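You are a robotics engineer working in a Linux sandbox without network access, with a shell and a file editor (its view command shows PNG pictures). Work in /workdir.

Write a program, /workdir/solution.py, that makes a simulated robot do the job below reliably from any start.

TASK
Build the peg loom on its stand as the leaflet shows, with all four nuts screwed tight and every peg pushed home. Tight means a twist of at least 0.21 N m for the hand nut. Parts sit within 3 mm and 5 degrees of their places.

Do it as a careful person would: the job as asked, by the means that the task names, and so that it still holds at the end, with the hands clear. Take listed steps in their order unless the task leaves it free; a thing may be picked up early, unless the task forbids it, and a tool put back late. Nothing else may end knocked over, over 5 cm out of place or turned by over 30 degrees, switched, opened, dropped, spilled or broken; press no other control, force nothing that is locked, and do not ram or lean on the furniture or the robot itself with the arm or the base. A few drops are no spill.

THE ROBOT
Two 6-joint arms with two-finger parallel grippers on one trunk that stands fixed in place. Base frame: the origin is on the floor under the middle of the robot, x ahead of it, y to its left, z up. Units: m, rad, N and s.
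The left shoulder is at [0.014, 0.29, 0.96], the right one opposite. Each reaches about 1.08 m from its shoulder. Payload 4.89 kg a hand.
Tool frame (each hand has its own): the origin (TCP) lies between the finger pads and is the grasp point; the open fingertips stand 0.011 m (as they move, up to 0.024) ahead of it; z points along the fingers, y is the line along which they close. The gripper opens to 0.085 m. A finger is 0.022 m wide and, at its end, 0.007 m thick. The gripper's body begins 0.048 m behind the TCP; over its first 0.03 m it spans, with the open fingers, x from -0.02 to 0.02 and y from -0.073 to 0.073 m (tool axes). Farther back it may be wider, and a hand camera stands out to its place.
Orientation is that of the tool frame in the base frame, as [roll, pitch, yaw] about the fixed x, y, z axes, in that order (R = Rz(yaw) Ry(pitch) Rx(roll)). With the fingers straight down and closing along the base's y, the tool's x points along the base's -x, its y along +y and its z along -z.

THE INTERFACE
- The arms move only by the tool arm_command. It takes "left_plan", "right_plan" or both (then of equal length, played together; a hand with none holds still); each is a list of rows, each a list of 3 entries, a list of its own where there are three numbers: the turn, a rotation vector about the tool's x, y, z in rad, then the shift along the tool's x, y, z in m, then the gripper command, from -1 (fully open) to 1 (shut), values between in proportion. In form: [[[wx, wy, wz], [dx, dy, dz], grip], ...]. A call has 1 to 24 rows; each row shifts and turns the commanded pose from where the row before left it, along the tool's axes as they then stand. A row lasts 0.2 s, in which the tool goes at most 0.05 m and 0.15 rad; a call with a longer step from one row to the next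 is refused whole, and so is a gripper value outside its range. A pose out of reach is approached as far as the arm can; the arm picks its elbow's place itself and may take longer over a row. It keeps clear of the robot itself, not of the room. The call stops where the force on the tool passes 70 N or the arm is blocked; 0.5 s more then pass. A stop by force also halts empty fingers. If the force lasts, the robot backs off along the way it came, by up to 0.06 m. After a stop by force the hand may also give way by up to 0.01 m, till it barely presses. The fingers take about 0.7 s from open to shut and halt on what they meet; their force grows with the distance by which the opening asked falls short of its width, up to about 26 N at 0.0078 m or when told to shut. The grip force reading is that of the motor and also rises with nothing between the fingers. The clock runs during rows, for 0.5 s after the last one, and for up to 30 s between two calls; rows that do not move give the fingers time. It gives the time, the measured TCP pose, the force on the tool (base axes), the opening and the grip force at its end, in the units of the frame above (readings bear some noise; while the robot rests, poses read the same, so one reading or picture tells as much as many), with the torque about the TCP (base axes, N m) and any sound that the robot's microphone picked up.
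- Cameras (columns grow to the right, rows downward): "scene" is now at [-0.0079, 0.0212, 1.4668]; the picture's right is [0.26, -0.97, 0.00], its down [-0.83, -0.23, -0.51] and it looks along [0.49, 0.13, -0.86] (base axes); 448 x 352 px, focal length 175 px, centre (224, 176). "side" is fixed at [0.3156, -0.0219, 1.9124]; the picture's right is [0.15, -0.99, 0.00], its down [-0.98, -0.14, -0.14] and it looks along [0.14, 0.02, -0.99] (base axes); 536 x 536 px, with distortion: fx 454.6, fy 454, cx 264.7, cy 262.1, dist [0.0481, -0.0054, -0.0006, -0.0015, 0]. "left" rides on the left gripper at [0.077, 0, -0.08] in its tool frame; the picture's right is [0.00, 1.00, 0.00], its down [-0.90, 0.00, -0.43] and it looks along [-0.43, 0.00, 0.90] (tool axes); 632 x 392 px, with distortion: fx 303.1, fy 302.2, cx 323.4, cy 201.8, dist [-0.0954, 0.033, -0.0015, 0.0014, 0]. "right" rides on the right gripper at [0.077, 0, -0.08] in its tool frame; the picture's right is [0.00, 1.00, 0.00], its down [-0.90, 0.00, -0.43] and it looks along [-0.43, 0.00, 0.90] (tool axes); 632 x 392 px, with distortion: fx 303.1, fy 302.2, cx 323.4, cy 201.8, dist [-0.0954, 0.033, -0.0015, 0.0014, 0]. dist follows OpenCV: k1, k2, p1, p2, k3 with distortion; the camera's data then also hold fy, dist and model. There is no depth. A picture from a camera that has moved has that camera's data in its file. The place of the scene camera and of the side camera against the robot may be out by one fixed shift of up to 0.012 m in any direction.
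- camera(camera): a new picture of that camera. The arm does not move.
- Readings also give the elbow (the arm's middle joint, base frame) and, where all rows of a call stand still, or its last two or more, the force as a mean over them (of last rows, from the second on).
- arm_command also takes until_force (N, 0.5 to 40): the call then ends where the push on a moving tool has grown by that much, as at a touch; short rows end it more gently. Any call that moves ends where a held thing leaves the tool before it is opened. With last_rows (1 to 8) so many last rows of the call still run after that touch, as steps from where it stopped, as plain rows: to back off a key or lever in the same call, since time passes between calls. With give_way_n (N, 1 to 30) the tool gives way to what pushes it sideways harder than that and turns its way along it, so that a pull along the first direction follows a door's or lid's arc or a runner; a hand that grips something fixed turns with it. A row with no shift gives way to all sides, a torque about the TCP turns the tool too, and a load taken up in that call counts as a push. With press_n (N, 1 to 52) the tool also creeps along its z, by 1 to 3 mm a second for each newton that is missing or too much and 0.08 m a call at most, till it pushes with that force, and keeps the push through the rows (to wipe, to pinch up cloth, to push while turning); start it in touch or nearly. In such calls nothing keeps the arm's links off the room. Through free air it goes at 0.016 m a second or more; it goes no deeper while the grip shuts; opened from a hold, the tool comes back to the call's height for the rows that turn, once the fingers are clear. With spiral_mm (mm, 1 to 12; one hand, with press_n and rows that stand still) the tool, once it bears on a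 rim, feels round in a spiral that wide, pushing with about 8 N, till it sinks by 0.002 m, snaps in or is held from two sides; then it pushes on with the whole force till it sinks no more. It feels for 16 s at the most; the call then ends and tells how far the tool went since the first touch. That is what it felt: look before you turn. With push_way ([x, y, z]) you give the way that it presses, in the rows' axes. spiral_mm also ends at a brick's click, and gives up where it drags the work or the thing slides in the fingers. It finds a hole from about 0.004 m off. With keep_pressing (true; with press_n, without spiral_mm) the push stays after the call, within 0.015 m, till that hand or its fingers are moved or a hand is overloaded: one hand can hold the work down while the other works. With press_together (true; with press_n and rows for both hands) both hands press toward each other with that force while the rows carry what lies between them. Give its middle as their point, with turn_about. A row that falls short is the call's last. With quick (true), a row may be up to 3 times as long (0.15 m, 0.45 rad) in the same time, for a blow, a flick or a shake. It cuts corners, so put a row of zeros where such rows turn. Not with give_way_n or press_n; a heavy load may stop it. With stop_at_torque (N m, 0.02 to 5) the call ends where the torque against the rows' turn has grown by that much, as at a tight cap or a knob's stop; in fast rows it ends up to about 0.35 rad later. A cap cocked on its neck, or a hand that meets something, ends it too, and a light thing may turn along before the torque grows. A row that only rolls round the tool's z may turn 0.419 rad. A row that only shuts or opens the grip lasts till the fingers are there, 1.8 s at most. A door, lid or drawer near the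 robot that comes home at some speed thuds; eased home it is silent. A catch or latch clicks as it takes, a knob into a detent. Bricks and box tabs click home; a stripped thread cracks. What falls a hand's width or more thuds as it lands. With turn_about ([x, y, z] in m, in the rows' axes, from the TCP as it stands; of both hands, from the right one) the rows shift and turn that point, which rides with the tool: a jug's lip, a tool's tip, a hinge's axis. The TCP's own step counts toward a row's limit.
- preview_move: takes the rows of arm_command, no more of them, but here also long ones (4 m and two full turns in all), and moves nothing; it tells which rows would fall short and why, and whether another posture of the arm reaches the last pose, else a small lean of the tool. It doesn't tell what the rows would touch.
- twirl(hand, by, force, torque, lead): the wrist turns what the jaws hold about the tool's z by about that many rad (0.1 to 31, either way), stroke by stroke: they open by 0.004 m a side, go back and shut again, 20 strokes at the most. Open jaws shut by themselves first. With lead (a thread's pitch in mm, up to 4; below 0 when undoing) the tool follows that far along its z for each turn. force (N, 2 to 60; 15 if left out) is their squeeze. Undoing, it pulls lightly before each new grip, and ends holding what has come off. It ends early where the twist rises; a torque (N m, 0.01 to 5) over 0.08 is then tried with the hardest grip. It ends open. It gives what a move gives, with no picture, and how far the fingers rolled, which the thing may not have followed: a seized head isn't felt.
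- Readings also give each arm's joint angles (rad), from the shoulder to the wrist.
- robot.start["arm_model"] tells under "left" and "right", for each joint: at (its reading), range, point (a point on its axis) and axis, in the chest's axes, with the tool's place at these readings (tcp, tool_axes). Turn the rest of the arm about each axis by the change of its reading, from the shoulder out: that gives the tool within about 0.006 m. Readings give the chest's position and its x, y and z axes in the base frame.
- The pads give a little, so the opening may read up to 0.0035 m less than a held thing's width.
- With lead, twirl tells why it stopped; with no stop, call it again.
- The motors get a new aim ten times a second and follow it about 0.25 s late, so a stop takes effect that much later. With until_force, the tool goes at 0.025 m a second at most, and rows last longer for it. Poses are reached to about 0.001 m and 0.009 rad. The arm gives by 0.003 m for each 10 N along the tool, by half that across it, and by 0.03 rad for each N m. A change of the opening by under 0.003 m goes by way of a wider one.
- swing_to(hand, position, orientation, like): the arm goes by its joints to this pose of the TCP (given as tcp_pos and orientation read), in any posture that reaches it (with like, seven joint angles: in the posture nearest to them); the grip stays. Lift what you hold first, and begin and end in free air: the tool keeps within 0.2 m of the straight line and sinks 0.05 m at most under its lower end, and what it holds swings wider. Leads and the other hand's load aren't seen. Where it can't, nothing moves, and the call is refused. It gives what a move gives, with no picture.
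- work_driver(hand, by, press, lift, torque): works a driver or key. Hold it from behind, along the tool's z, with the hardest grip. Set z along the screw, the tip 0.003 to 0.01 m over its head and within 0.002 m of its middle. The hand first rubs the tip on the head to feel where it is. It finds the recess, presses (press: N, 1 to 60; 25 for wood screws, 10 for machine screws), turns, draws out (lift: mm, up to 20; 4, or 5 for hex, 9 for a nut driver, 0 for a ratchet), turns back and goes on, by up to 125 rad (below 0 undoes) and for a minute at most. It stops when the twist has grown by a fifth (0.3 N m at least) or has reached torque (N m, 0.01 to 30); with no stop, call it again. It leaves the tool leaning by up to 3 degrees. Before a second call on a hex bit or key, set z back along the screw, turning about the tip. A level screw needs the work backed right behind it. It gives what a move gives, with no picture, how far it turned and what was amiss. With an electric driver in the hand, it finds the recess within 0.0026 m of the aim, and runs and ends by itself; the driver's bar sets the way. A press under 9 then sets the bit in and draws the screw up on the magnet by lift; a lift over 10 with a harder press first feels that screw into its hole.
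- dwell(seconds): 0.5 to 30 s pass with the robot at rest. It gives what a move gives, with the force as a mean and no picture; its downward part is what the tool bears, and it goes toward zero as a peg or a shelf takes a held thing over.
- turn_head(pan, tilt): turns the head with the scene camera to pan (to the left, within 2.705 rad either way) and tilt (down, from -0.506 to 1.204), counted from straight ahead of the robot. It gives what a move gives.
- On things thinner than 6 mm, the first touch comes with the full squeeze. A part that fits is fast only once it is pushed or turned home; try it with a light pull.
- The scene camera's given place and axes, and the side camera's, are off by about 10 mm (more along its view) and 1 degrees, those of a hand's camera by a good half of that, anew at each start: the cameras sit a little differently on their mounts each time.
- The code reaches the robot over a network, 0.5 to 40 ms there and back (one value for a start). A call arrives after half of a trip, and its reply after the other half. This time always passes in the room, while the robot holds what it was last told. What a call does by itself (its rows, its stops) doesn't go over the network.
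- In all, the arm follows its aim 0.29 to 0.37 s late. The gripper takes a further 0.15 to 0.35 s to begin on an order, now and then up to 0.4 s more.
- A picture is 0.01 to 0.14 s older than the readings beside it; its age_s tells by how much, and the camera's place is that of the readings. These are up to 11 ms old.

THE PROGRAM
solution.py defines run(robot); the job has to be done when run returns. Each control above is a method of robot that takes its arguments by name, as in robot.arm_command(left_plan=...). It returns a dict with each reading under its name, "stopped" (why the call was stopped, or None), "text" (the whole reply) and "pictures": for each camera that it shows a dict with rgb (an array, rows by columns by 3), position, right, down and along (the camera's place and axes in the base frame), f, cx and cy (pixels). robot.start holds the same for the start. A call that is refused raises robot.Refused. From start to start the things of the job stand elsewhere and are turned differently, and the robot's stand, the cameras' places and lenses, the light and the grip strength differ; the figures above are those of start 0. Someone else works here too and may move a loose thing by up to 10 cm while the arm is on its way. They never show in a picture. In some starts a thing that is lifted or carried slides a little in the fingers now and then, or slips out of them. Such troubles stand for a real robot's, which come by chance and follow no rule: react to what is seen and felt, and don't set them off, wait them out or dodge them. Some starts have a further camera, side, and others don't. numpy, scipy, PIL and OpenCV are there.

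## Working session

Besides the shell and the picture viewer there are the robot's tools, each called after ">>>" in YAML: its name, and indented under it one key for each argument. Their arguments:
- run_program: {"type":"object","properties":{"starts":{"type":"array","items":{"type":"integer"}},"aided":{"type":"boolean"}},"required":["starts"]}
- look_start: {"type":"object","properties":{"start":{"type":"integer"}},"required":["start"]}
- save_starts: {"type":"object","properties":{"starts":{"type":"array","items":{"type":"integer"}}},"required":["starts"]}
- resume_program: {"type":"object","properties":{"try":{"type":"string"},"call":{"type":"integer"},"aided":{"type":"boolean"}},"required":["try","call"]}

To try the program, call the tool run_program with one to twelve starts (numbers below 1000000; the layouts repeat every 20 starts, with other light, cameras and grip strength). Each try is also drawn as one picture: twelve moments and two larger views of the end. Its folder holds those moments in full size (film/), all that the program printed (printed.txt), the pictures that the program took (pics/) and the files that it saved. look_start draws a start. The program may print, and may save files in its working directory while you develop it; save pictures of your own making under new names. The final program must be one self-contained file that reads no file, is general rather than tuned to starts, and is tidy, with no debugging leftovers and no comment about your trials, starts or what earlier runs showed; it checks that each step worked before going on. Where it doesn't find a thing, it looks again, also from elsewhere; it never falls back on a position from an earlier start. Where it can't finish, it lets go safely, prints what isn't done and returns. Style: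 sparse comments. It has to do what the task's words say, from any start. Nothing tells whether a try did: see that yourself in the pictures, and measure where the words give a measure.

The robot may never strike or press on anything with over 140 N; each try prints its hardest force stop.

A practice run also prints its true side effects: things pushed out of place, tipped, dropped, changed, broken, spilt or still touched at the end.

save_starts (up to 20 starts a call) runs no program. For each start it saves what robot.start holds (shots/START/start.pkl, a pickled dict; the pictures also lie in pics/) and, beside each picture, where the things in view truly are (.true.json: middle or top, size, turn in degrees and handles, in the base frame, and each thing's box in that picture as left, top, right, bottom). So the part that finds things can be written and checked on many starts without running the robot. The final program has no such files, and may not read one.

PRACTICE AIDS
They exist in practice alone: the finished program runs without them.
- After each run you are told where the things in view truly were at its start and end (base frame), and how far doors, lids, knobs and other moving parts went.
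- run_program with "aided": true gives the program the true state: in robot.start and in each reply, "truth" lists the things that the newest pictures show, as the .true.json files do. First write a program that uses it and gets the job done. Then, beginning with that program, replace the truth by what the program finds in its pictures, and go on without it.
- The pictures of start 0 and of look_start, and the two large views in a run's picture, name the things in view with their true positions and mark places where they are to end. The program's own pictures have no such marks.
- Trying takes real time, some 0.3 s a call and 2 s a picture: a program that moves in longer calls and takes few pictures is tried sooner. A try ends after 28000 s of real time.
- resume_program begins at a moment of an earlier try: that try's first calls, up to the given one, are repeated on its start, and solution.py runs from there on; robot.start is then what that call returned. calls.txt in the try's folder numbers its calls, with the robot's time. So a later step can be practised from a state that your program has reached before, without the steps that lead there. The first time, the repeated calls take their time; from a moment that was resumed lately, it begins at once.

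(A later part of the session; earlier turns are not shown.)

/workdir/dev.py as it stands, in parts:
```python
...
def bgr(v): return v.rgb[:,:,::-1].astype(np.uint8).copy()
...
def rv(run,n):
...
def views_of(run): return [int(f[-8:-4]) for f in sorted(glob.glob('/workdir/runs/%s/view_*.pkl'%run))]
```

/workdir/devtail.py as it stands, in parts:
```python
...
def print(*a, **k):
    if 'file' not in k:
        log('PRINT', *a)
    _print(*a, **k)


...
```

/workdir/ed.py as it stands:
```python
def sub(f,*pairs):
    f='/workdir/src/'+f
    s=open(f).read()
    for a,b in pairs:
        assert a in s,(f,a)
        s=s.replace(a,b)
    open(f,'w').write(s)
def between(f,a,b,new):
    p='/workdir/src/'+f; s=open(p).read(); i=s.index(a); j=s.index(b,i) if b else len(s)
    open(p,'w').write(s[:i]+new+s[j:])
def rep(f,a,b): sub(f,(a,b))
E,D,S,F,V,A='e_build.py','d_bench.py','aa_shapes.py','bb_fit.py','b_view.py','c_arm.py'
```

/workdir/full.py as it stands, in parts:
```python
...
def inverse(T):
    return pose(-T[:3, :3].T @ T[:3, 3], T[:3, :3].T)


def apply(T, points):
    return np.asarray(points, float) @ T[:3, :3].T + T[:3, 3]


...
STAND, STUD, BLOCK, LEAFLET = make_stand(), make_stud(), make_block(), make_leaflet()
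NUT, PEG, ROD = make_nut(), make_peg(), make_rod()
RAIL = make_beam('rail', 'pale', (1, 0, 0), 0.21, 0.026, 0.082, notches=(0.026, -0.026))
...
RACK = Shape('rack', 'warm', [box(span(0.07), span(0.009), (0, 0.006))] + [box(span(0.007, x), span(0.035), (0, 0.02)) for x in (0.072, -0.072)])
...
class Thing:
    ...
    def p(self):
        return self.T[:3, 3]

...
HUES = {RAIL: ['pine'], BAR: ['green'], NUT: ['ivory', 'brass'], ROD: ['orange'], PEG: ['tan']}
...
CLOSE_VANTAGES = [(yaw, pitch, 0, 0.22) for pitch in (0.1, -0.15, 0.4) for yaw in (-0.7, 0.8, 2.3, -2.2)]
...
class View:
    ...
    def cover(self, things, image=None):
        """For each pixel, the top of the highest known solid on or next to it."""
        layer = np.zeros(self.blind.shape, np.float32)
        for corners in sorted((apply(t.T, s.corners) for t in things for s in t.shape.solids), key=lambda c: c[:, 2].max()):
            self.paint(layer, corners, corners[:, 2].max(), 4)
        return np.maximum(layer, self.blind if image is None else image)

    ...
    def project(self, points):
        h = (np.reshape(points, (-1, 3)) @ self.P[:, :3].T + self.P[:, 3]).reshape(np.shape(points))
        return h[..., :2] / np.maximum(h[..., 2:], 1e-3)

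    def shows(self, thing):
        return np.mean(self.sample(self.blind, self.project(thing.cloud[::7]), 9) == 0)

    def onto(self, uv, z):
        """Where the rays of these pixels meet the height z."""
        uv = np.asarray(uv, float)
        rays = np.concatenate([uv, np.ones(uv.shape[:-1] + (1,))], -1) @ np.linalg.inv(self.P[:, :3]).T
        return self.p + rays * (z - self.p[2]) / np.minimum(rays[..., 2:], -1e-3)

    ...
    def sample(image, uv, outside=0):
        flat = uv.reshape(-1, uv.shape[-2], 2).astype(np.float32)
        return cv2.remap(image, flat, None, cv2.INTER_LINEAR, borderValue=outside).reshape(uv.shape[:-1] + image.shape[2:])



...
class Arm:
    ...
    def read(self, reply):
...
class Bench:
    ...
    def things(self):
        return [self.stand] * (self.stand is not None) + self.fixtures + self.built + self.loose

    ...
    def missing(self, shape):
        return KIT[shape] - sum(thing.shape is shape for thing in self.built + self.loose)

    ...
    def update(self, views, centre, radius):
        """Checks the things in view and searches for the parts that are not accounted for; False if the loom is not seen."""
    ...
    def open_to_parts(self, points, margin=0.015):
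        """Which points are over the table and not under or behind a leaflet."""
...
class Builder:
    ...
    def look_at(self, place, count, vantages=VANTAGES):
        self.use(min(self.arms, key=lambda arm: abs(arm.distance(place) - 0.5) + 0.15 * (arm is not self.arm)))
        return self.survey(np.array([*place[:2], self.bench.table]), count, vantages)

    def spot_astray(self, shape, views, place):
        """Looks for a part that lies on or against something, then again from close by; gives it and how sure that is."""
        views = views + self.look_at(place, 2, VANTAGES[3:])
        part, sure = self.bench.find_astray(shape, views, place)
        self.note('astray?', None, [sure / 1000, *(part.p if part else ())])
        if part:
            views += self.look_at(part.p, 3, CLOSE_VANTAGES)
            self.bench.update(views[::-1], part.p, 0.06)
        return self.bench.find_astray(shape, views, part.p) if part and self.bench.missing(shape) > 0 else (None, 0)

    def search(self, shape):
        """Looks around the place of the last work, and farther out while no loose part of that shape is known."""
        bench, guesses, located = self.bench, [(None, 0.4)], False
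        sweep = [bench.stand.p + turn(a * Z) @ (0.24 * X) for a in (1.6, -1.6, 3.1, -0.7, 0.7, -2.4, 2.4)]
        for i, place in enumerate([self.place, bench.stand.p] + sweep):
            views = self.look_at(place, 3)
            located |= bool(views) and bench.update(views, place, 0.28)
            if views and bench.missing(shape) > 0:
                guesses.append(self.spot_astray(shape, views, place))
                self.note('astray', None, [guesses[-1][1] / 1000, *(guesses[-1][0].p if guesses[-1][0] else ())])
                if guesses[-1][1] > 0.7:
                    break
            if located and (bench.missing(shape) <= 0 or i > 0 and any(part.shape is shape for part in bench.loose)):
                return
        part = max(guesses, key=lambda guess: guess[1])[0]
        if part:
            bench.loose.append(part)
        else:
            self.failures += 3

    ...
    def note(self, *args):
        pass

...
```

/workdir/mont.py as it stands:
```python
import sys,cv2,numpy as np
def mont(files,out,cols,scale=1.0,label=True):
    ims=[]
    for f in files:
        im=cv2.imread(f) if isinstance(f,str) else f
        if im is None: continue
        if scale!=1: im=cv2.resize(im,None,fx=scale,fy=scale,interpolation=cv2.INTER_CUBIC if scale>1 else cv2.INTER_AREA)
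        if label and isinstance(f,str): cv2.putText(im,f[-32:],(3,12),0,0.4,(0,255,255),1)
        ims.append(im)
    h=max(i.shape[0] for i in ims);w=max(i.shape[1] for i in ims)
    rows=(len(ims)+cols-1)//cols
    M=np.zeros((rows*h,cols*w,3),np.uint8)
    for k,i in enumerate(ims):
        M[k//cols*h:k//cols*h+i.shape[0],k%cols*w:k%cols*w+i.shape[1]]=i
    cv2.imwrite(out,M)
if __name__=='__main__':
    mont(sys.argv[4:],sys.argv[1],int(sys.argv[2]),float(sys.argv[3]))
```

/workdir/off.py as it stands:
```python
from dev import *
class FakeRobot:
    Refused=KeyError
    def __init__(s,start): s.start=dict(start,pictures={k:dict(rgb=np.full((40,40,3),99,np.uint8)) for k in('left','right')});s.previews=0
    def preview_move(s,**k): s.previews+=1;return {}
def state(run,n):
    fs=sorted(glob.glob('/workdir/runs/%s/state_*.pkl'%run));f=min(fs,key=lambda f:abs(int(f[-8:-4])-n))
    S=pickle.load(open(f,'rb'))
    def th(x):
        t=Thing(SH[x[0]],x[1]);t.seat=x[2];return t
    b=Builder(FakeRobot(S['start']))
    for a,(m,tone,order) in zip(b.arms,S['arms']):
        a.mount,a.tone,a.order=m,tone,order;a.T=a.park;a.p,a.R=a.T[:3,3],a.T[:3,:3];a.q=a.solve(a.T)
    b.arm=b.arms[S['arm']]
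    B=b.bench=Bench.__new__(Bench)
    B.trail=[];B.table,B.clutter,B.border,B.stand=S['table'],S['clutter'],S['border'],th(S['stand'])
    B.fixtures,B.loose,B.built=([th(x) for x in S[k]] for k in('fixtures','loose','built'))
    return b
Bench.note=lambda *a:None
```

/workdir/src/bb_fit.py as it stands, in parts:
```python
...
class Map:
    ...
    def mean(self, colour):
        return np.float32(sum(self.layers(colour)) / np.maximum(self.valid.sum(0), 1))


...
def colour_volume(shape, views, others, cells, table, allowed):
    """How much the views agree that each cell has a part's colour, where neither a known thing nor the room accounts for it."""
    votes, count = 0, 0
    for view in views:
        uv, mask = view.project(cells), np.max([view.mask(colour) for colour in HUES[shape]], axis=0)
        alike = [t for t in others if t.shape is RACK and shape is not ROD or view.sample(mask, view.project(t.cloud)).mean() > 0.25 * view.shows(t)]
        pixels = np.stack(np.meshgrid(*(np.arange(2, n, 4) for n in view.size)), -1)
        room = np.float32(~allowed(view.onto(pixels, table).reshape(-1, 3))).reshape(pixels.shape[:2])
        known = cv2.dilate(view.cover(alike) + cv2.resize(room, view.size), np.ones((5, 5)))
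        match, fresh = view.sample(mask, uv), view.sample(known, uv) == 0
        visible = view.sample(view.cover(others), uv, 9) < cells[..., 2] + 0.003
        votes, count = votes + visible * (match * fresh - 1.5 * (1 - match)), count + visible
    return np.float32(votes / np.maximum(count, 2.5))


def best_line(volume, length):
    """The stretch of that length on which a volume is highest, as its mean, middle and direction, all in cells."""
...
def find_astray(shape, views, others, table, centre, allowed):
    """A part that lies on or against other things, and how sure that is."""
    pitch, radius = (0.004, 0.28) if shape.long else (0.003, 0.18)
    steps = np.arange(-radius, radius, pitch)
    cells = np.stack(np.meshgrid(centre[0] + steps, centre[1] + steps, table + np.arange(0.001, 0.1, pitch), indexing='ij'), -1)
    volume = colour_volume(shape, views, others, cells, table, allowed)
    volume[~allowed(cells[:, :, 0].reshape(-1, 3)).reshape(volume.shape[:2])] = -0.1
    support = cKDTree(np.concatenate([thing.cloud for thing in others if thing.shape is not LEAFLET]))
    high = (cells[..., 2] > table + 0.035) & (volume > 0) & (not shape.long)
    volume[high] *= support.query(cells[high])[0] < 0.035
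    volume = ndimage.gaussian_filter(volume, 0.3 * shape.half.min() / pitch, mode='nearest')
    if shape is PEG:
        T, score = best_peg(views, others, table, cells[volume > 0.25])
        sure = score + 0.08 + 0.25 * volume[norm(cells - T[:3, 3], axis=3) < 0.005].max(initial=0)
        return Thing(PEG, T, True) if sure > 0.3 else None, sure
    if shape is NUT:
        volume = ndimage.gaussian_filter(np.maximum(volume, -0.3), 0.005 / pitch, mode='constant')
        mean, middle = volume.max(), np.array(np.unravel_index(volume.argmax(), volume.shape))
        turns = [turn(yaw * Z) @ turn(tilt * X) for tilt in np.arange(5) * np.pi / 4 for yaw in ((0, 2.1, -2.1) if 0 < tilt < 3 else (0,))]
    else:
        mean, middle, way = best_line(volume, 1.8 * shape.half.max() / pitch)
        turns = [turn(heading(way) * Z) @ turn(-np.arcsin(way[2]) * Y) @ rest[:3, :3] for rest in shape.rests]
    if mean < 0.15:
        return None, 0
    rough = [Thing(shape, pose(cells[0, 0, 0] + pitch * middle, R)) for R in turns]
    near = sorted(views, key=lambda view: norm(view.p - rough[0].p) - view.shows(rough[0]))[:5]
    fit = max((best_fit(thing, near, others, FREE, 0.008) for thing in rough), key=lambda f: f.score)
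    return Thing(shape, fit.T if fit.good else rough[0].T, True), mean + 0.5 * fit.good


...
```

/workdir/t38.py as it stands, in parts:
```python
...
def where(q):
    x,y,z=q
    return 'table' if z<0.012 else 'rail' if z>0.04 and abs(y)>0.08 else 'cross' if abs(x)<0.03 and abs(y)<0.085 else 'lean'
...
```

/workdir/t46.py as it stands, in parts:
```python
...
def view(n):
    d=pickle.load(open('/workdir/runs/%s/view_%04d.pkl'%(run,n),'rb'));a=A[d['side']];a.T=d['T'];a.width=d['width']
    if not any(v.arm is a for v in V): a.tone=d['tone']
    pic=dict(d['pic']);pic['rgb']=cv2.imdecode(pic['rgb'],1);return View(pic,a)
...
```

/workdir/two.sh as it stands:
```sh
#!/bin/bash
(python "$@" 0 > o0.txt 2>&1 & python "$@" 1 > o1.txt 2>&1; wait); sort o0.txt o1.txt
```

```bash
cd /workdir && grep -h "sound" runs/040_*/log.txt | cut -c1-200 | head; grep -B3 -A6 "29.  30.  24.\|29. 30. 24." runs/040_start94/log.txt | cut -c1-200; grep -E "spiral|swivel" -B3 -A2 runs/040_start9[47]/log.txt | cut -c1-200; awk '{print $4}' mon.txt | sort -n | tail -1
```

```text
 492 1001 1733    stroke 0  [ 0.4  -0.6   1.64  1.44 30.6   5.24  0.02]
 497 1014 1761    stroke 0  [-1.2  -0.2  -0.26  0.39 30.7   5.24 -0.01]
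 503 1026 1781    stroke 0  [-0.6  -0.6   0.44  0.16 30.8   1.17  0.03]
 523 1052 1853    snug  [-2. -3.  1.  4.  9.  6. 10.  7. 15. 16. 24. 12. 22. 29. 30. 24. 20. 16. 15.  9.]
 523 1052 1853    stroke 0  [ 1.2  -0.6  -1.46  0.   32.2   1.08  0.09]
 530 1062 1869    look left 52
 530 1062 1869    loom w0.63 q0.80 m0.76 n753 [ 0.05  0.65 -2.84]
 530 1062 1869    seated q0.91 m0.90 n66 [ 0.21 -0.77  0.  ]
 530 1062 1869 install rod [26.  0.] built 8 loose ro ro pe pe pe pe pe pe pe pe pe pe* 
 531 1062 1871 take left rod at [265.01 174.5  757.76] slack 0.014
runs/040_start94/log.txt- 618 1215 2057    insert  [-0.1  -0.22 13.49 -2.6   1.    8.4 ]
runs/040_start94/log.txt- 619 1215 2058    look left 64
runs/040_start94/log.txt- 619 1215 2059    hold q0.55 m0.50 n35 [ 0.   -0.    0.85  0.  ]
runs/040_start94/log.txt: 620 1219 2065    stop: stopped in row 4 (left hand): it sank and bears again, or is held from two sides; the commanded pose is now the measured one {'press_n': 8, 'push_way':
runs/040_start94/log.txt: 620 1219 2065    spiral  [ 0.45  1.8   0.3  -0.6   1.   -1.    1.  ]
runs/040_start94/log.txt- 621 1220 2069    harder  [-0.25 -1.5   0.4  12.5 ]
runs/040_start94/log.txt- 627 1229 2082    look left 65
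--
runs/040_start97/log.txt- 159  374  630    insert  [ 0.    0.44 26.64 -3.3  -0.6   8.2 ]
runs/040_start97/log.txt- 160  374  632    look left 39
runs/040_start97/log.txt- 160  374  632    hold q0.58 m0.90 n236 [ 0.02 -0.   -0.49  0.88]
runs/040_start97/log.txt: 161  379  639    stop: stopped in row 4 (left hand): it sank and bears again, or is held from two sides; the commanded pose is now the measured one {'press_n': 8, 'push_way':
runs/040_start97/log.txt: 161  379  639    spiral  [ 0.05 -0.7   0.    2.5   2.    2.    0.  ]
runs/040_start97/log.txt- 162  381  641    harder  [ 0.05 -2.6  -0.4  13.  ]
runs/040_start97/log.txt- 169  392  651    look left 40
3593
```

View /workdir/runs/040_start92/film.png

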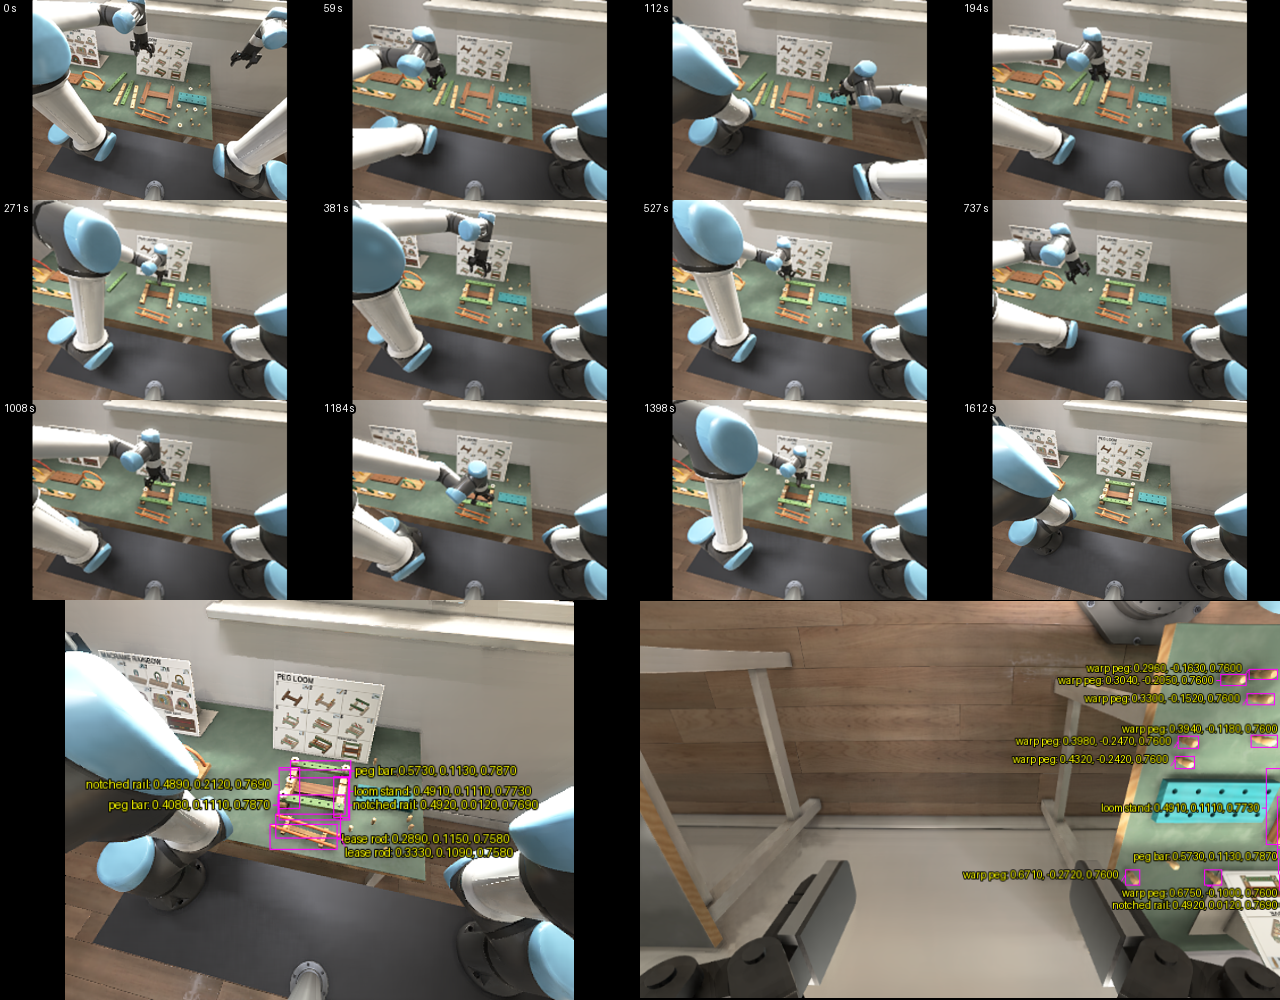

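```bash
cd /workdir && cat t8.py | head -20; grep -E "look|DROP|astray|search" runs/040_start92/log.txt | sed -n '28,50p' | cut -c1-100 | tr '\n' ';'; python t8.py $(python - <<'EOF'
from dev import *
print(' '.join('040_start92:%d'%n for n in [n for n in views_of('040_start92') if 140<n<184][:9]))
EOF
)
```

```text
from dev import *
ims=[]
for run,n in [a.split(':') for a in sys.argv[1:]]:
    n=min(views_of(run),key=lambda k:abs(k-int(n)))
    v,things,ld=rv(run,n)
    im=bgr(v)
    for t in things:
        if t.shape is LEAFLET: continue
        for s in t.shape.solids:
            c=apply(t.T,s.corners)
            if ((c-v.p)@v.T[:3,2]).min()>0.02: cv2.polylines(im,[cv2.convexHull(v.project(c).round().astype(np.int32))],True,(0,0,255) if t is ld else (255,0,0),1)
    cv2.putText(im,'%s %d'%(run,n),(5,15),0,0.5,(0,255,255))
    ims.append(im)
while len(ims)%2: ims.append(ims[0]*0)
cv2.imwrite('v/a.png',np.vstack([np.hstack(ims[i:i+2]) for i in range(0,len(ims),2)]))
 103  254  511    look left 28; 116  277  534    look left 29; 118  281  539    look left 30; 128  299  556    look left 31; 140  321  588    look left 32; 142  324  593    look left 33; 148  338  605 DROPPED nut [491.8 209.7 839.2]; 157  356  615 search ; 159  359  618    look left 34; 161  363  621    look left 35; 163  368  626    look left 36; 165  373  632    look left 37; 167  377  636    look left 38; 167  377  636    astray?  [0.]; 167  377  636    astray  [0.]; 169  381  640    look left 39; 171  385  643    look left 40; 173  391  647    look left 41; 175  397  656    look left 42; 177  402  659    look left 43; 177  402  671    astray?  [  0.68 491.93 209.95 787.27]; 179  415  678    look left 44; 181  419  682    look left 45;
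```

View /workdir/v/a.png

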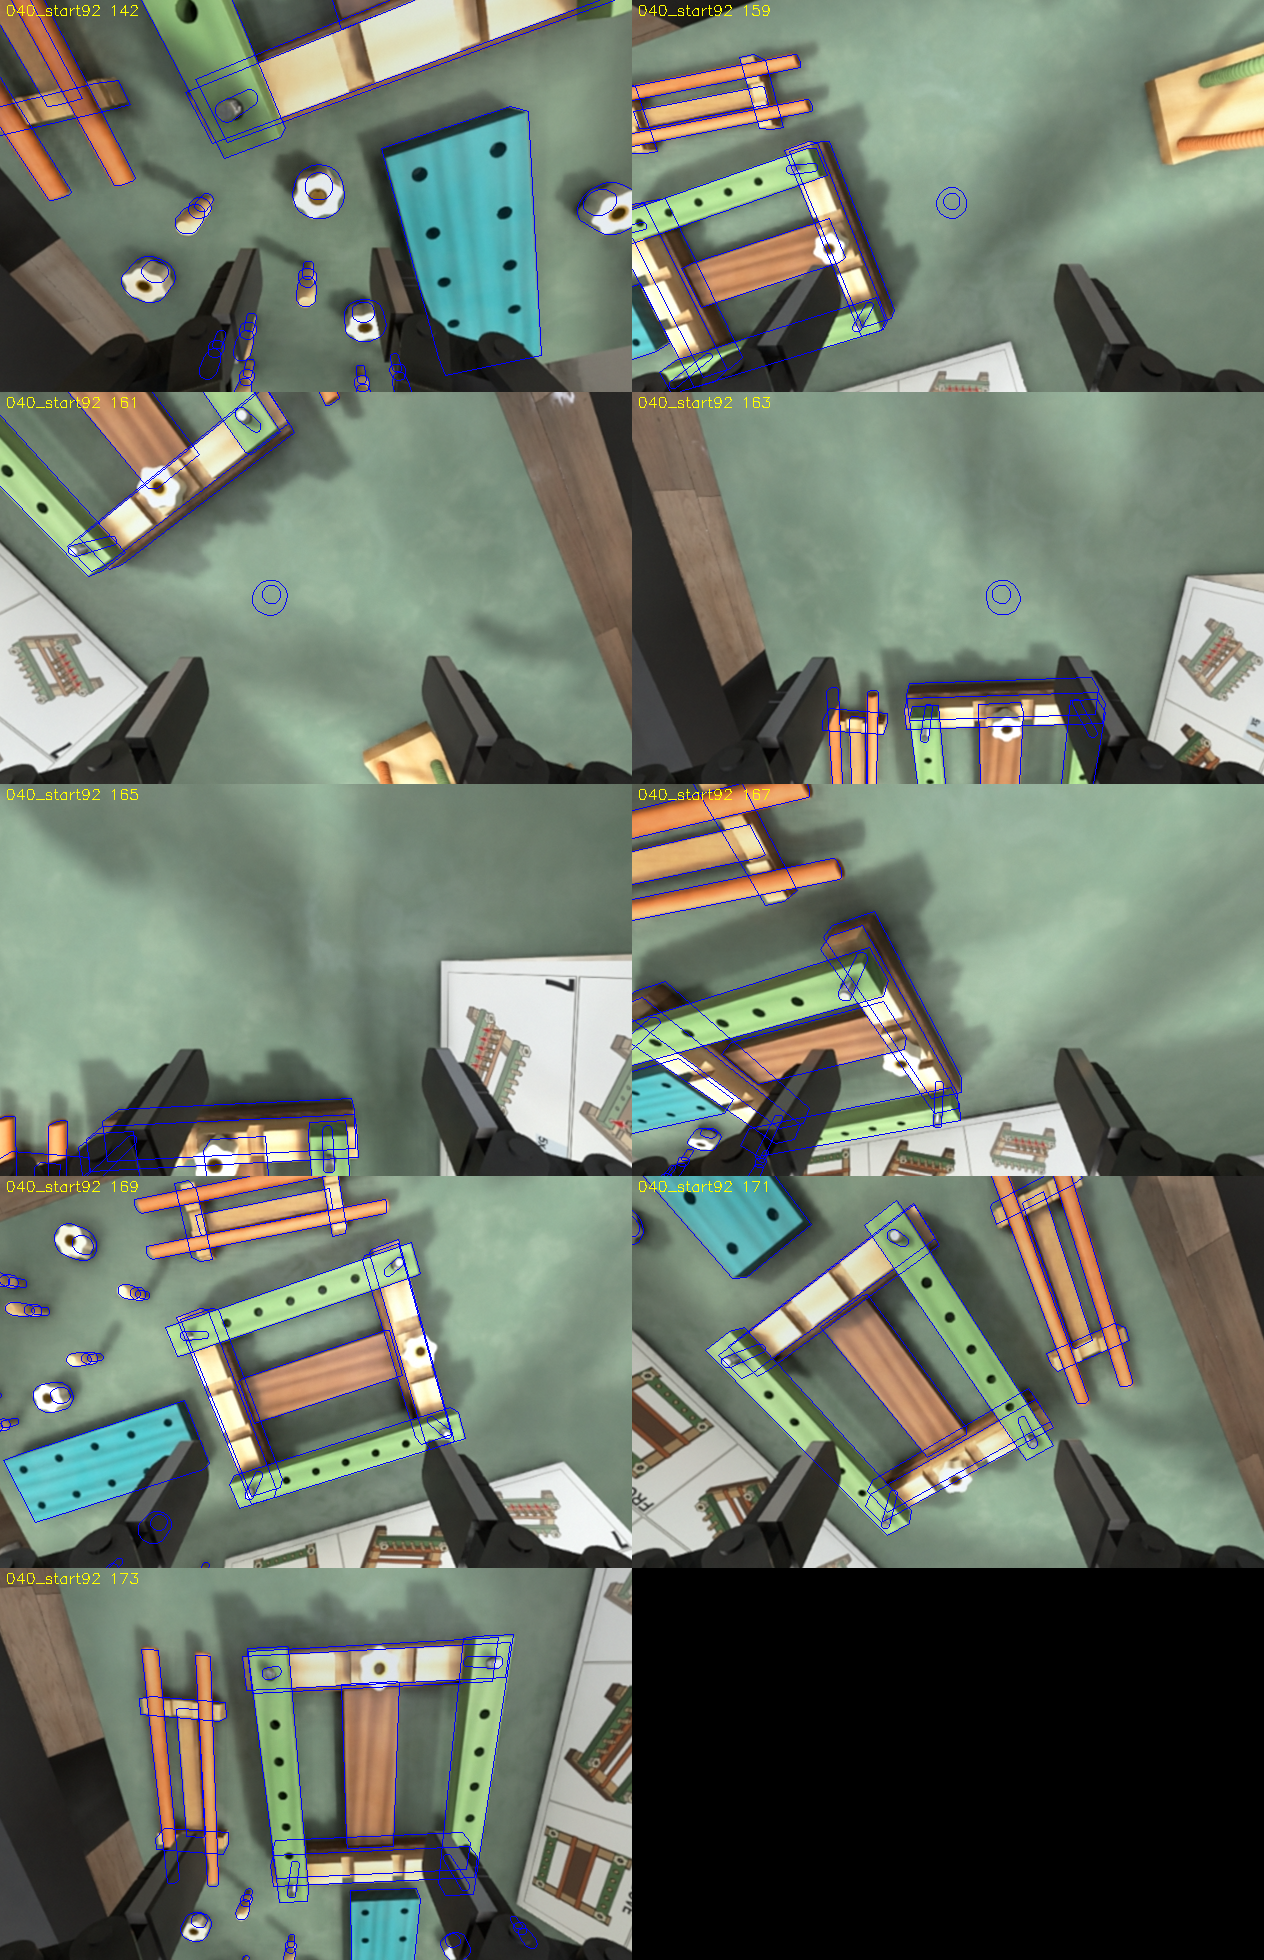

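```bash
cd /workdir && python - <<'EOF'
from ed import *
between(F,"        uv, mask = view.project(cells), np.max(","    return np.float32(votes /",'''        pixels = np.stack(np.meshgrid(*(np.arange(2, n, 4) for n in view.size)), -1)
        room = cv2.resize(np.float32(~allowed(view.onto(pixels, table).reshape(-1, 3))).reshape(pixels.shape[:2]), view.size)
        uv, match, fresh = view.project(cells), 0, 0
        for mask in map(view.mask, HUES[shape]):
            alike = [t for t in others if t.shape in (shape, RACK if shape is not ROD else ROD) or view.sample(mask, view.project(t.cloud)).mean() > 0.25 * view.shows(t)]
            known = cv2.dilate(view.cover(alike) + room, np.ones((5, 5)))
            match, fresh = np.maximum(match, mask), np.maximum(fresh, mask * (known == 0))
        visible = view.sample(view.cover(others), uv, 9) < cells[..., 2] + 0.003
        votes, count = votes + visible * view.sample(fresh - 1.5 * (1 - match), uv), count + visible
''')
rep(F,"t.shape in (shape, RACK if shape is not ROD else ROD) or view","t.shape in solid or view")
rep(F,"    votes, count = 0, 0\n","    votes, count, solid = 0, 0, [shape] + [RACK] * (shape is not ROD)\n")
rep(F,"    if mean < 0.15:\n","    if mean < (0.08 if shape is NUT else 0.15):\n")
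between(E,"        part, sure = self.bench.find_astray(shape, views, place)\n","    def search(",'''        part, sure = self.bench.find_astray(shape, views, place)
        self.note('astray?', None, [sure / 1000, *(part.p if part else ())])
        if part:
            views += self.look_at(part.p, 3, CLOSE_VANTAGES)
            self.bench.update(views[::-1], part.p, 0.06)
        if not part or self.bench.missing(shape) <= 0:
            return None, 0
        closer = self.bench.find_astray(shape, views, part.p)
        return (part, sure) if closer[1] < 0.5 and sure > 0.6 else closer

''')
EOF
sed -i 's/t.shape in solid or/t.shape in always or/; s/votes, count, solid = 0/votes, count, always = 0/' src/bb_fit.py; grep -n -A17 "^def colour_volume" src/bb_fit.py
cat > t48.py <<'EOF'
from off import *
k=int(sys.argv[1])
cases=[('040_start92',159,167),('040_start92',169,177),('040_start92',169,183),('040_start92',323,332),('040_start92',333,342),('040_start92',641,655),('040_start99',173,183),('040_start96',367,377),('040_start90',349,359),('040_start91',305,315)]
for run,a,z in cases[k::2]:
    ns=[n for n in views_of(run) if a<=n<=z];data=[rv(run,n) for n in ns];views=[d[0] for d in data];things=data[-1][1]
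    b=state(run,z);B=b.bench;c=cKDTree(B.clutter[:,:2]);t0=time.time()
    part,sure=find_astray(NUT,views,things,B.table,things[0].p,lambda p:B.open_to_parts(p,-0.01)&(c.query(p[:,:2])[0]>0.02))
    print(run,a,z,len(ns),'%.2f'%sure,part and (apply(inverse(things[0].T),part.p)*1000).round(),'%.0fs'%(time.time()-t0))
EOF
./two.sh t48.py; ./two.sh t44.py
```

```text
232:def colour_volume(shape, views, others, cells, table, allowed):
233-    """How much the views agree that each cell has a part's colour, where neither a known thing nor the room accounts for it."""
234-    votes, count, always = 0, 0, [shape] + [RACK] * (shape is not ROD)
235-    for view in views:
236-        pixels = np.stack(np.meshgrid(*(np.arange(2, n, 4) for n in view.size)), -1)
237-        room = cv2.resize(np.float32(~allowed(view.onto(pixels, table).reshape(-1, 3))).reshape(pixels.shape[:2]), view.size)
238-        uv, match, fresh = view.project(cells), 0, 0
239-        for mask in map(view.mask, HUES[shape]):
240-            alike = [t for t in others if t.shape in always or view.sample(mask, view.project(t.cloud)).mean() > 0.25 * view.shows(t)]
241-            known = cv2.dilate(view.cover(alike) + room, np.ones((5, 5)))
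242-            match, fresh = np.maximum(match, mask), np.maximum(fresh, mask * (known == 0))
243-        visible = view.sample(view.cover(others), uv, 9) < cells[..., 2] + 0.003
244-        votes, count = votes + visible * view.sample(fresh - 1.5 * (1 - match), uv), count + visible
245-    return np.float32(votes / np.maximum(count, 2.5))
246-
247-
248-def best_line(volume, length):
249-    """The stretch of that length on which a volume is highest, as its mean, middle and direction, all in cells."""
040_start90 349 359 4 0.00 None 0s
040_start91 305 315 5 0.00 None 1s
040_start92 159 167 5 0.00 None 1s
040_start92 169 177 5 0.69 [ -0. 100.  47.] 11s
040_start92 169 183 8 0.74 [ -0. 100.  47.] 13s
040_start92 323 332 5 0.00 None 1s
040_start92 333 342 5 0.00 None 1s
040_start92 641 655 6 0.00 None 1s
040_start96 367 377 4 0.00 None 1s
040_start99 173 183 5 0.00 None 1s
70 210 1.01 [ 7. 70. 26.] [-0.01 -0.04  1.  ] grasp 2s
70 210 9.00 [ 52. 166.   9.] [ 0. -0. -1.]  2s
70 268 0.91 [ 7. 70. 26.] [-0.02 -0.02  1.  ] grasp 2s
70 268 0.95 [-51. -98.  47.] [0.01 0.01 1.  ] grasp 2s
70 268 1.09 [-53.  95.  50.] [ 0.46 -0.16  0.87] grasp 2s
70 268 9.00 [ 52. 165.   9.] [ 0. -0. -1.]  2s
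72 182 0.58 [-36.  51.  13.] [0. 0. 1.] grasp 2s
72 182 9.00 [-17. 166.   9.] [-0. -0. -1.]  2s
72 231 0.60 [-36.  51.  13.] [0. 0. 1.]  1s
72 231 0.95 [  -1. -102.   47.] [-0.    0.02  1.  ] grasp 1s
72 231 1.02 [-17.  12.  24.] [-0.01  0.02 -1.  ] grasp 1s
72 231 9.00 [-17. 166.   9.] [-0. -0. -1.]  1s
75 181 0.85 [  52. -113.   50.] [-0.46 -0.03  0.89] grasp 1s
75 181 1.08 [ 4. 55. 25.] [-0.01 -0.03  1.  ] grasp 1s
75 233 0.82 [ -17. -103.   47.] [ 0.02 -0.    1.  ] grasp 1s
75 233 0.86 [  52. -113.   50.] [-0.45 -0.03  0.89] grasp 1s
75 233 1.01 [-11. -31.  33.] [-0.15  0.99 -0.04] grasp 1s
75 233 1.09 [ 4. 55. 25.] [-0.01 -0.04  1.  ] grasp 1s
```

```bash
cd /workdir && cat > t49.py <<'EOF'
from off import *
ims=[]
for run,a,z in [('040_start92',159,167),('040_start92',333,342),('040_start92',641,655)]:
    ns=[n for n in views_of(run) if a<=n<=z][-5:];data=[rv(run,n) for n in ns];views=[d[0] for d in data];things=data[-1][1]
    p=apply(things[0].T,[0,0.1,0.047])
    for f in (lambda v:bgr(v),lambda v:np.dstack([v.masks['ivory'],v.masks['brass'],v.masks['brass']])):
        ims.append(np.hstack([cv2.resize(cv2.getRectSubPix(f(v),(100,80),tuple(map(float,v.project(p)))),None,fx=3,fy=3,interpolation=cv2.INTER_NEAREST) for v in views]))
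cv2.imwrite('v/a.png',np.vstack(ims))
EOF
python t49.py
```

```text
(no output)
```

View /workdir/v/a.png

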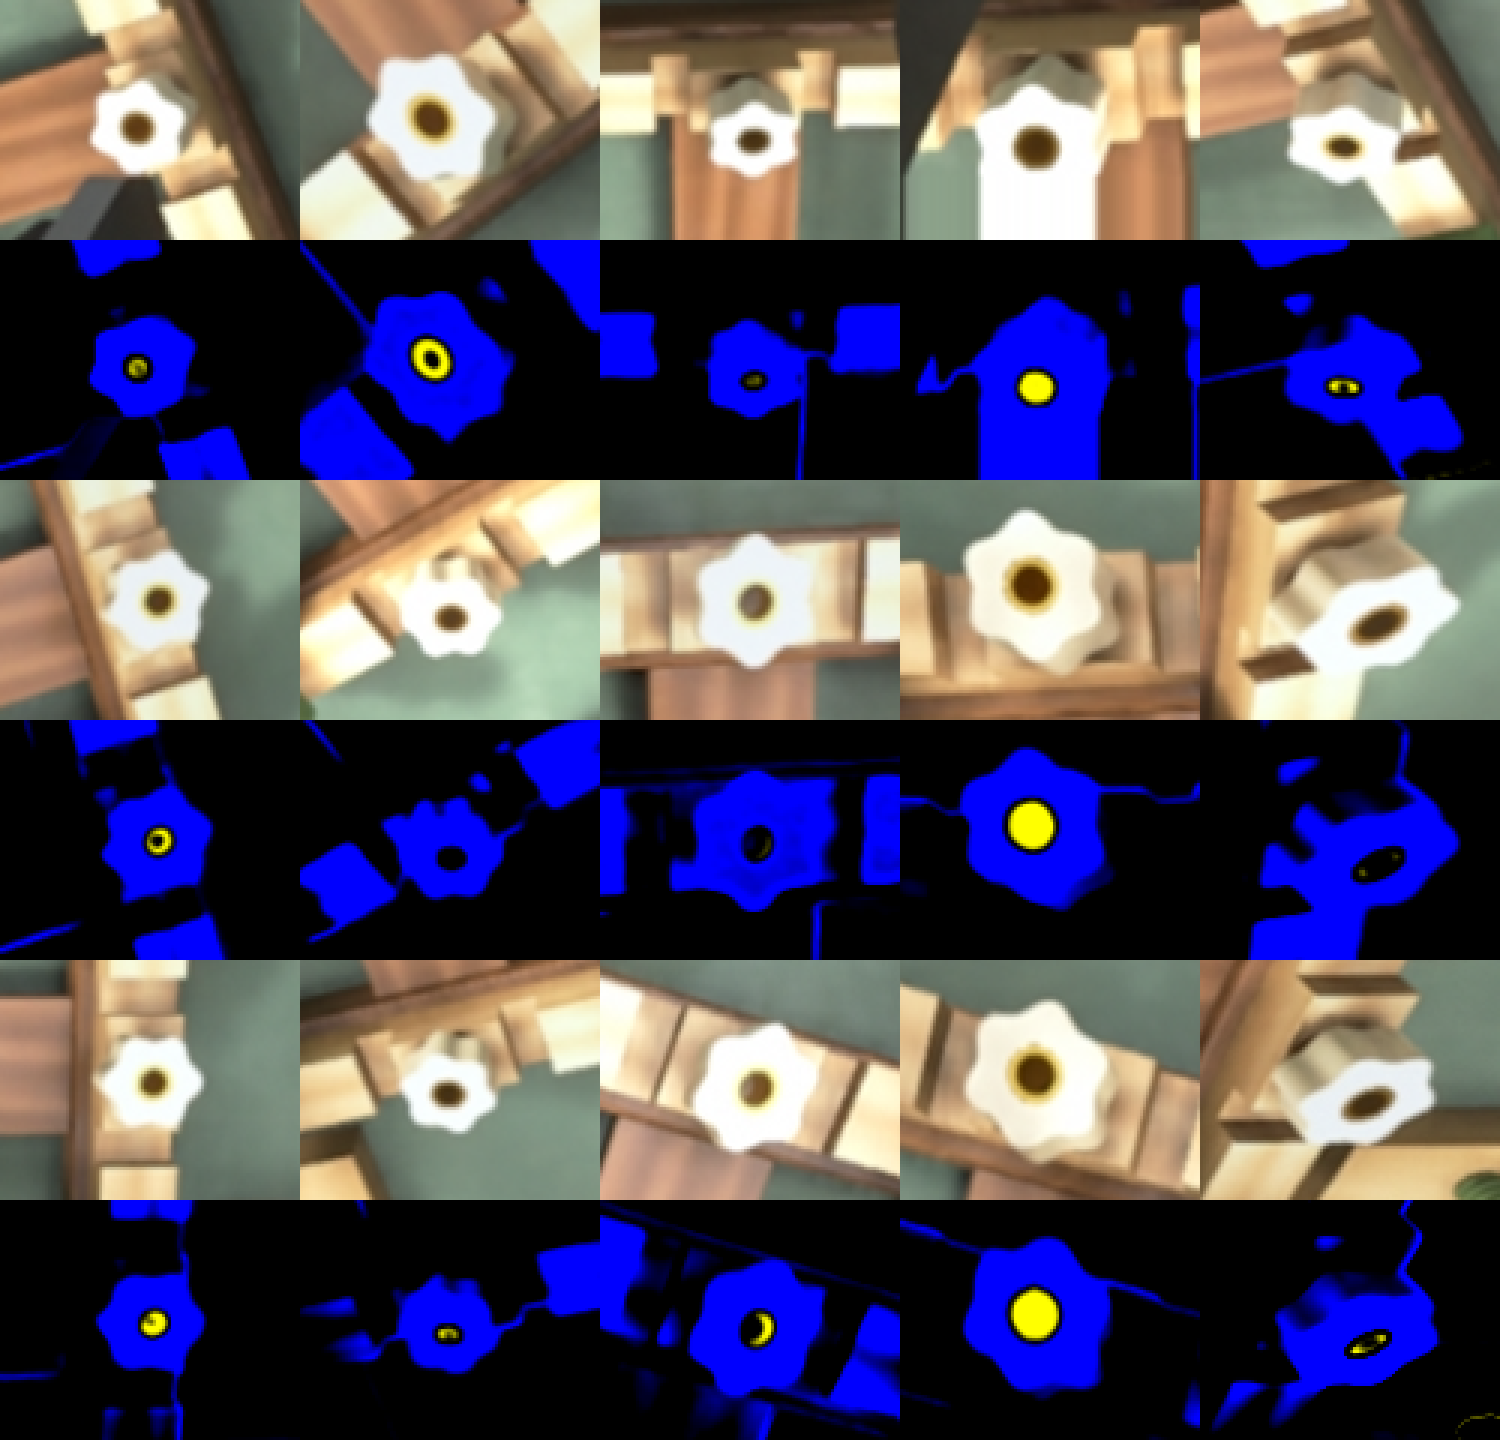

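```bash
cd /workdir && python - <<'EOF'
from ed import *
between(F,"    votes, count, always = 0, 0,","    return np.float32(votes /",'''    votes, count = 0, 0
    # A nut stands well above the wood, so it shows even where that looks as pale.
    others_alike = [t for t in others if shape is not NUT or t.shape not in (STAND, RAIL)]
    for view in views:
        uv, mask = view.project(cells), np.max([view.mask(colour) for colour in HUES[shape]], axis=0)
        alike = [t for t in others_alike if t.shape is RACK and shape is not ROD or view.sample(mask, view.project(t.cloud)).mean() > 0.25 * view.shows(t)]
        pixels = np.stack(np.meshgrid(*(np.arange(2, n, 4) for n in view.size)), -1)
        room = np.float32(~allowed(view.onto(pixels, table).reshape(-1, 3))).reshape(pixels.shape[:2])
        known = cv2.dilate(view.cover(alike) + cv2.resize(room, view.size), np.ones((5, 5)))
        match, fresh = view.sample(mask, uv), view.sample(known, uv) == 0
        visible = view.sample(view.cover(others), uv, 9) < cells[..., 2] + 0.003
        votes, count = votes + visible * (match * fresh - 1.5 * (1 - match)), count + visible
''')
rep(F,"    if mean < (0.08 if shape is NUT else 0.15):\n","    if mean < 0.15:\n")
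EOF
sed -i 's/others_alike/suspects/g' src/bb_fit.py
python - <<'EOF'
s=open('/workdir/t48.py').read()
s=s.replace("for run,a,z in cases[k::2]:","""for run in ('040_start94','040_start95','040_start97','040_start99','037_start74','037_start78','040_start90','040_start91','040_start93'):
    ns=views_of(run);cases.append((run,ns[-3],ns[-1]))
cases+=[('040_start92',views_of('040_start92')[-3],999)]
for run,a,z in cases[k::2]:""")
open('/workdir/t48.py','w').write(s)
EOF
./two.sh t48.py
```

```text
037_start74 863 869 3 1.14 [  7. -99.  31.] 7s
037_start78 862 866 3 0.00 None 1s
040_start90 349 359 4 1.06 [-38. 100.  30.] 8s
040_start90 584 588 3 1.38 [-11.  99.  33.] 5s
040_start91 305 315 5 0.00 None 2s
040_start91 527 531 3 0.00 None 1s
040_start92 159 167 5 1.21 [-43. 101.  31.] 11s
040_start92 169 177 5 0.80 [ -3. -96.  46.] 11s
040_start92 169 183 8 0.80 [ -3. -96.  46.] 12s
040_start92 323 332 5 1.20 [-44. 101.  32.] 11s
040_start92 333 342 5 0.84 [ -4. -96.  46.] 10s
040_start92 641 655 6 1.37 [ -5. -91.  41.] 10s
040_start92 789 999 3 1.36 [  13. -100.   31.] 6s
040_start93 553 559 3 0.00 None 0s
040_start94 924 930 3 0.00 None 0s
040_start95 801 805 3 1.07 [  8. 100.  31.] 8s
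040_start96 367 377 4 0.00 None 1s
040_start97 857 861 3 1.30 [-40. 100.  30.] 8s
040_start99 173 183 5 0.00 None 1s
040_start99 880 884 3 0.26 [ -7. 105.  46.] 8s
```

```bash
cd /workdir && python - <<'EOF'
from ed import *
between(F,"    votes, count = 0, 0\n    # A nut","    return np.float32(votes /",'''    votes, count = 0, 0
    for view in views:
        uv, mask = view.project(cells), np.max([view.mask(colour) for colour in HUES[shape]], axis=0)
        alike = [t for t in others if t.shape is RACK and shape is not ROD or view.sample(mask, view.project(t.cloud)).mean() > 0.25 * view.shows(t)]
        pixels = np.stack(np.meshgrid(*(np.arange(2, n, 4) for n in view.size)), -1)
        room = np.float32(~allowed(view.onto(pixels, table).reshape(-1, 3))).reshape(pixels.shape[:2])
        known = view.cover(alike)
        if shape is NUT:
            # Wood may look as pale as a nut, but has no bore.
            pale = view.mask('ivory') > 0.5
            bores = ndimage.binary_opening(ndimage.binary_fill_holes(pale) & ~pale, iterations=2)
            by_bore = ndimage.distance_transform_edt(~bores) < 0.016 * view.K[0, 0] / (view.p[2] - table - 0.03) * bores.any()
            known = np.where(by_bore, view.cover([t for t in alike if t.shape not in (STAND, RAIL)]), known)
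        known = cv2.dilate(known + cv2.resize(room, view.size), np.ones((5, 5)))
        match, fresh = view.sample(mask, uv), view.sample(known, uv) == 0
        visible = view.sample(view.cover(others), uv, 9) < cells[..., 2] + 0.003
        votes, count = votes + visible * (match * fresh - 1.5 * (1 - match)), count + visible
''')
EOF
./two.sh t48.py
```

```text
037_start74 863 869 3 0.00 None 1s
037_start78 862 866 3 0.00 None 1s
040_start90 349 359 4 0.00 None 2s
040_start90 584 588 3 0.00 None 1s
040_start91 305 315 5 0.00 None 2s
040_start91 527 531 3 0.00 None 1s
040_start92 159 167 5 1.07 [-0. 99. 47.] 11s
040_start92 169 177 5 0.96 [ -0. 100.  47.] 12s
040_start92 169 183 8 0.99 [ -0. 100.  47.] 11s
040_start92 323 332 5 1.07 [-0. 99. 47.] 10s
040_start92 333 342 5 0.96 [  0. 100.  47.] 10s
040_start92 641 655 6 0.88 [-0. 98. 47.] 11s
040_start92 789 999 3 1.02 [-1. 97. 47.] 7s
040_start93 553 559 3 0.00 None 1s
040_start94 924 930 3 0.00 None 1s
040_start95 801 805 3 0.00 None 1s
040_start96 367 377 4 0.00 None 1s
040_start97 857 861 3 0.00 None 1s
040_start99 173 183 5 0.00 None 1s
040_start99 880 884 3 0.00 None 1s
```

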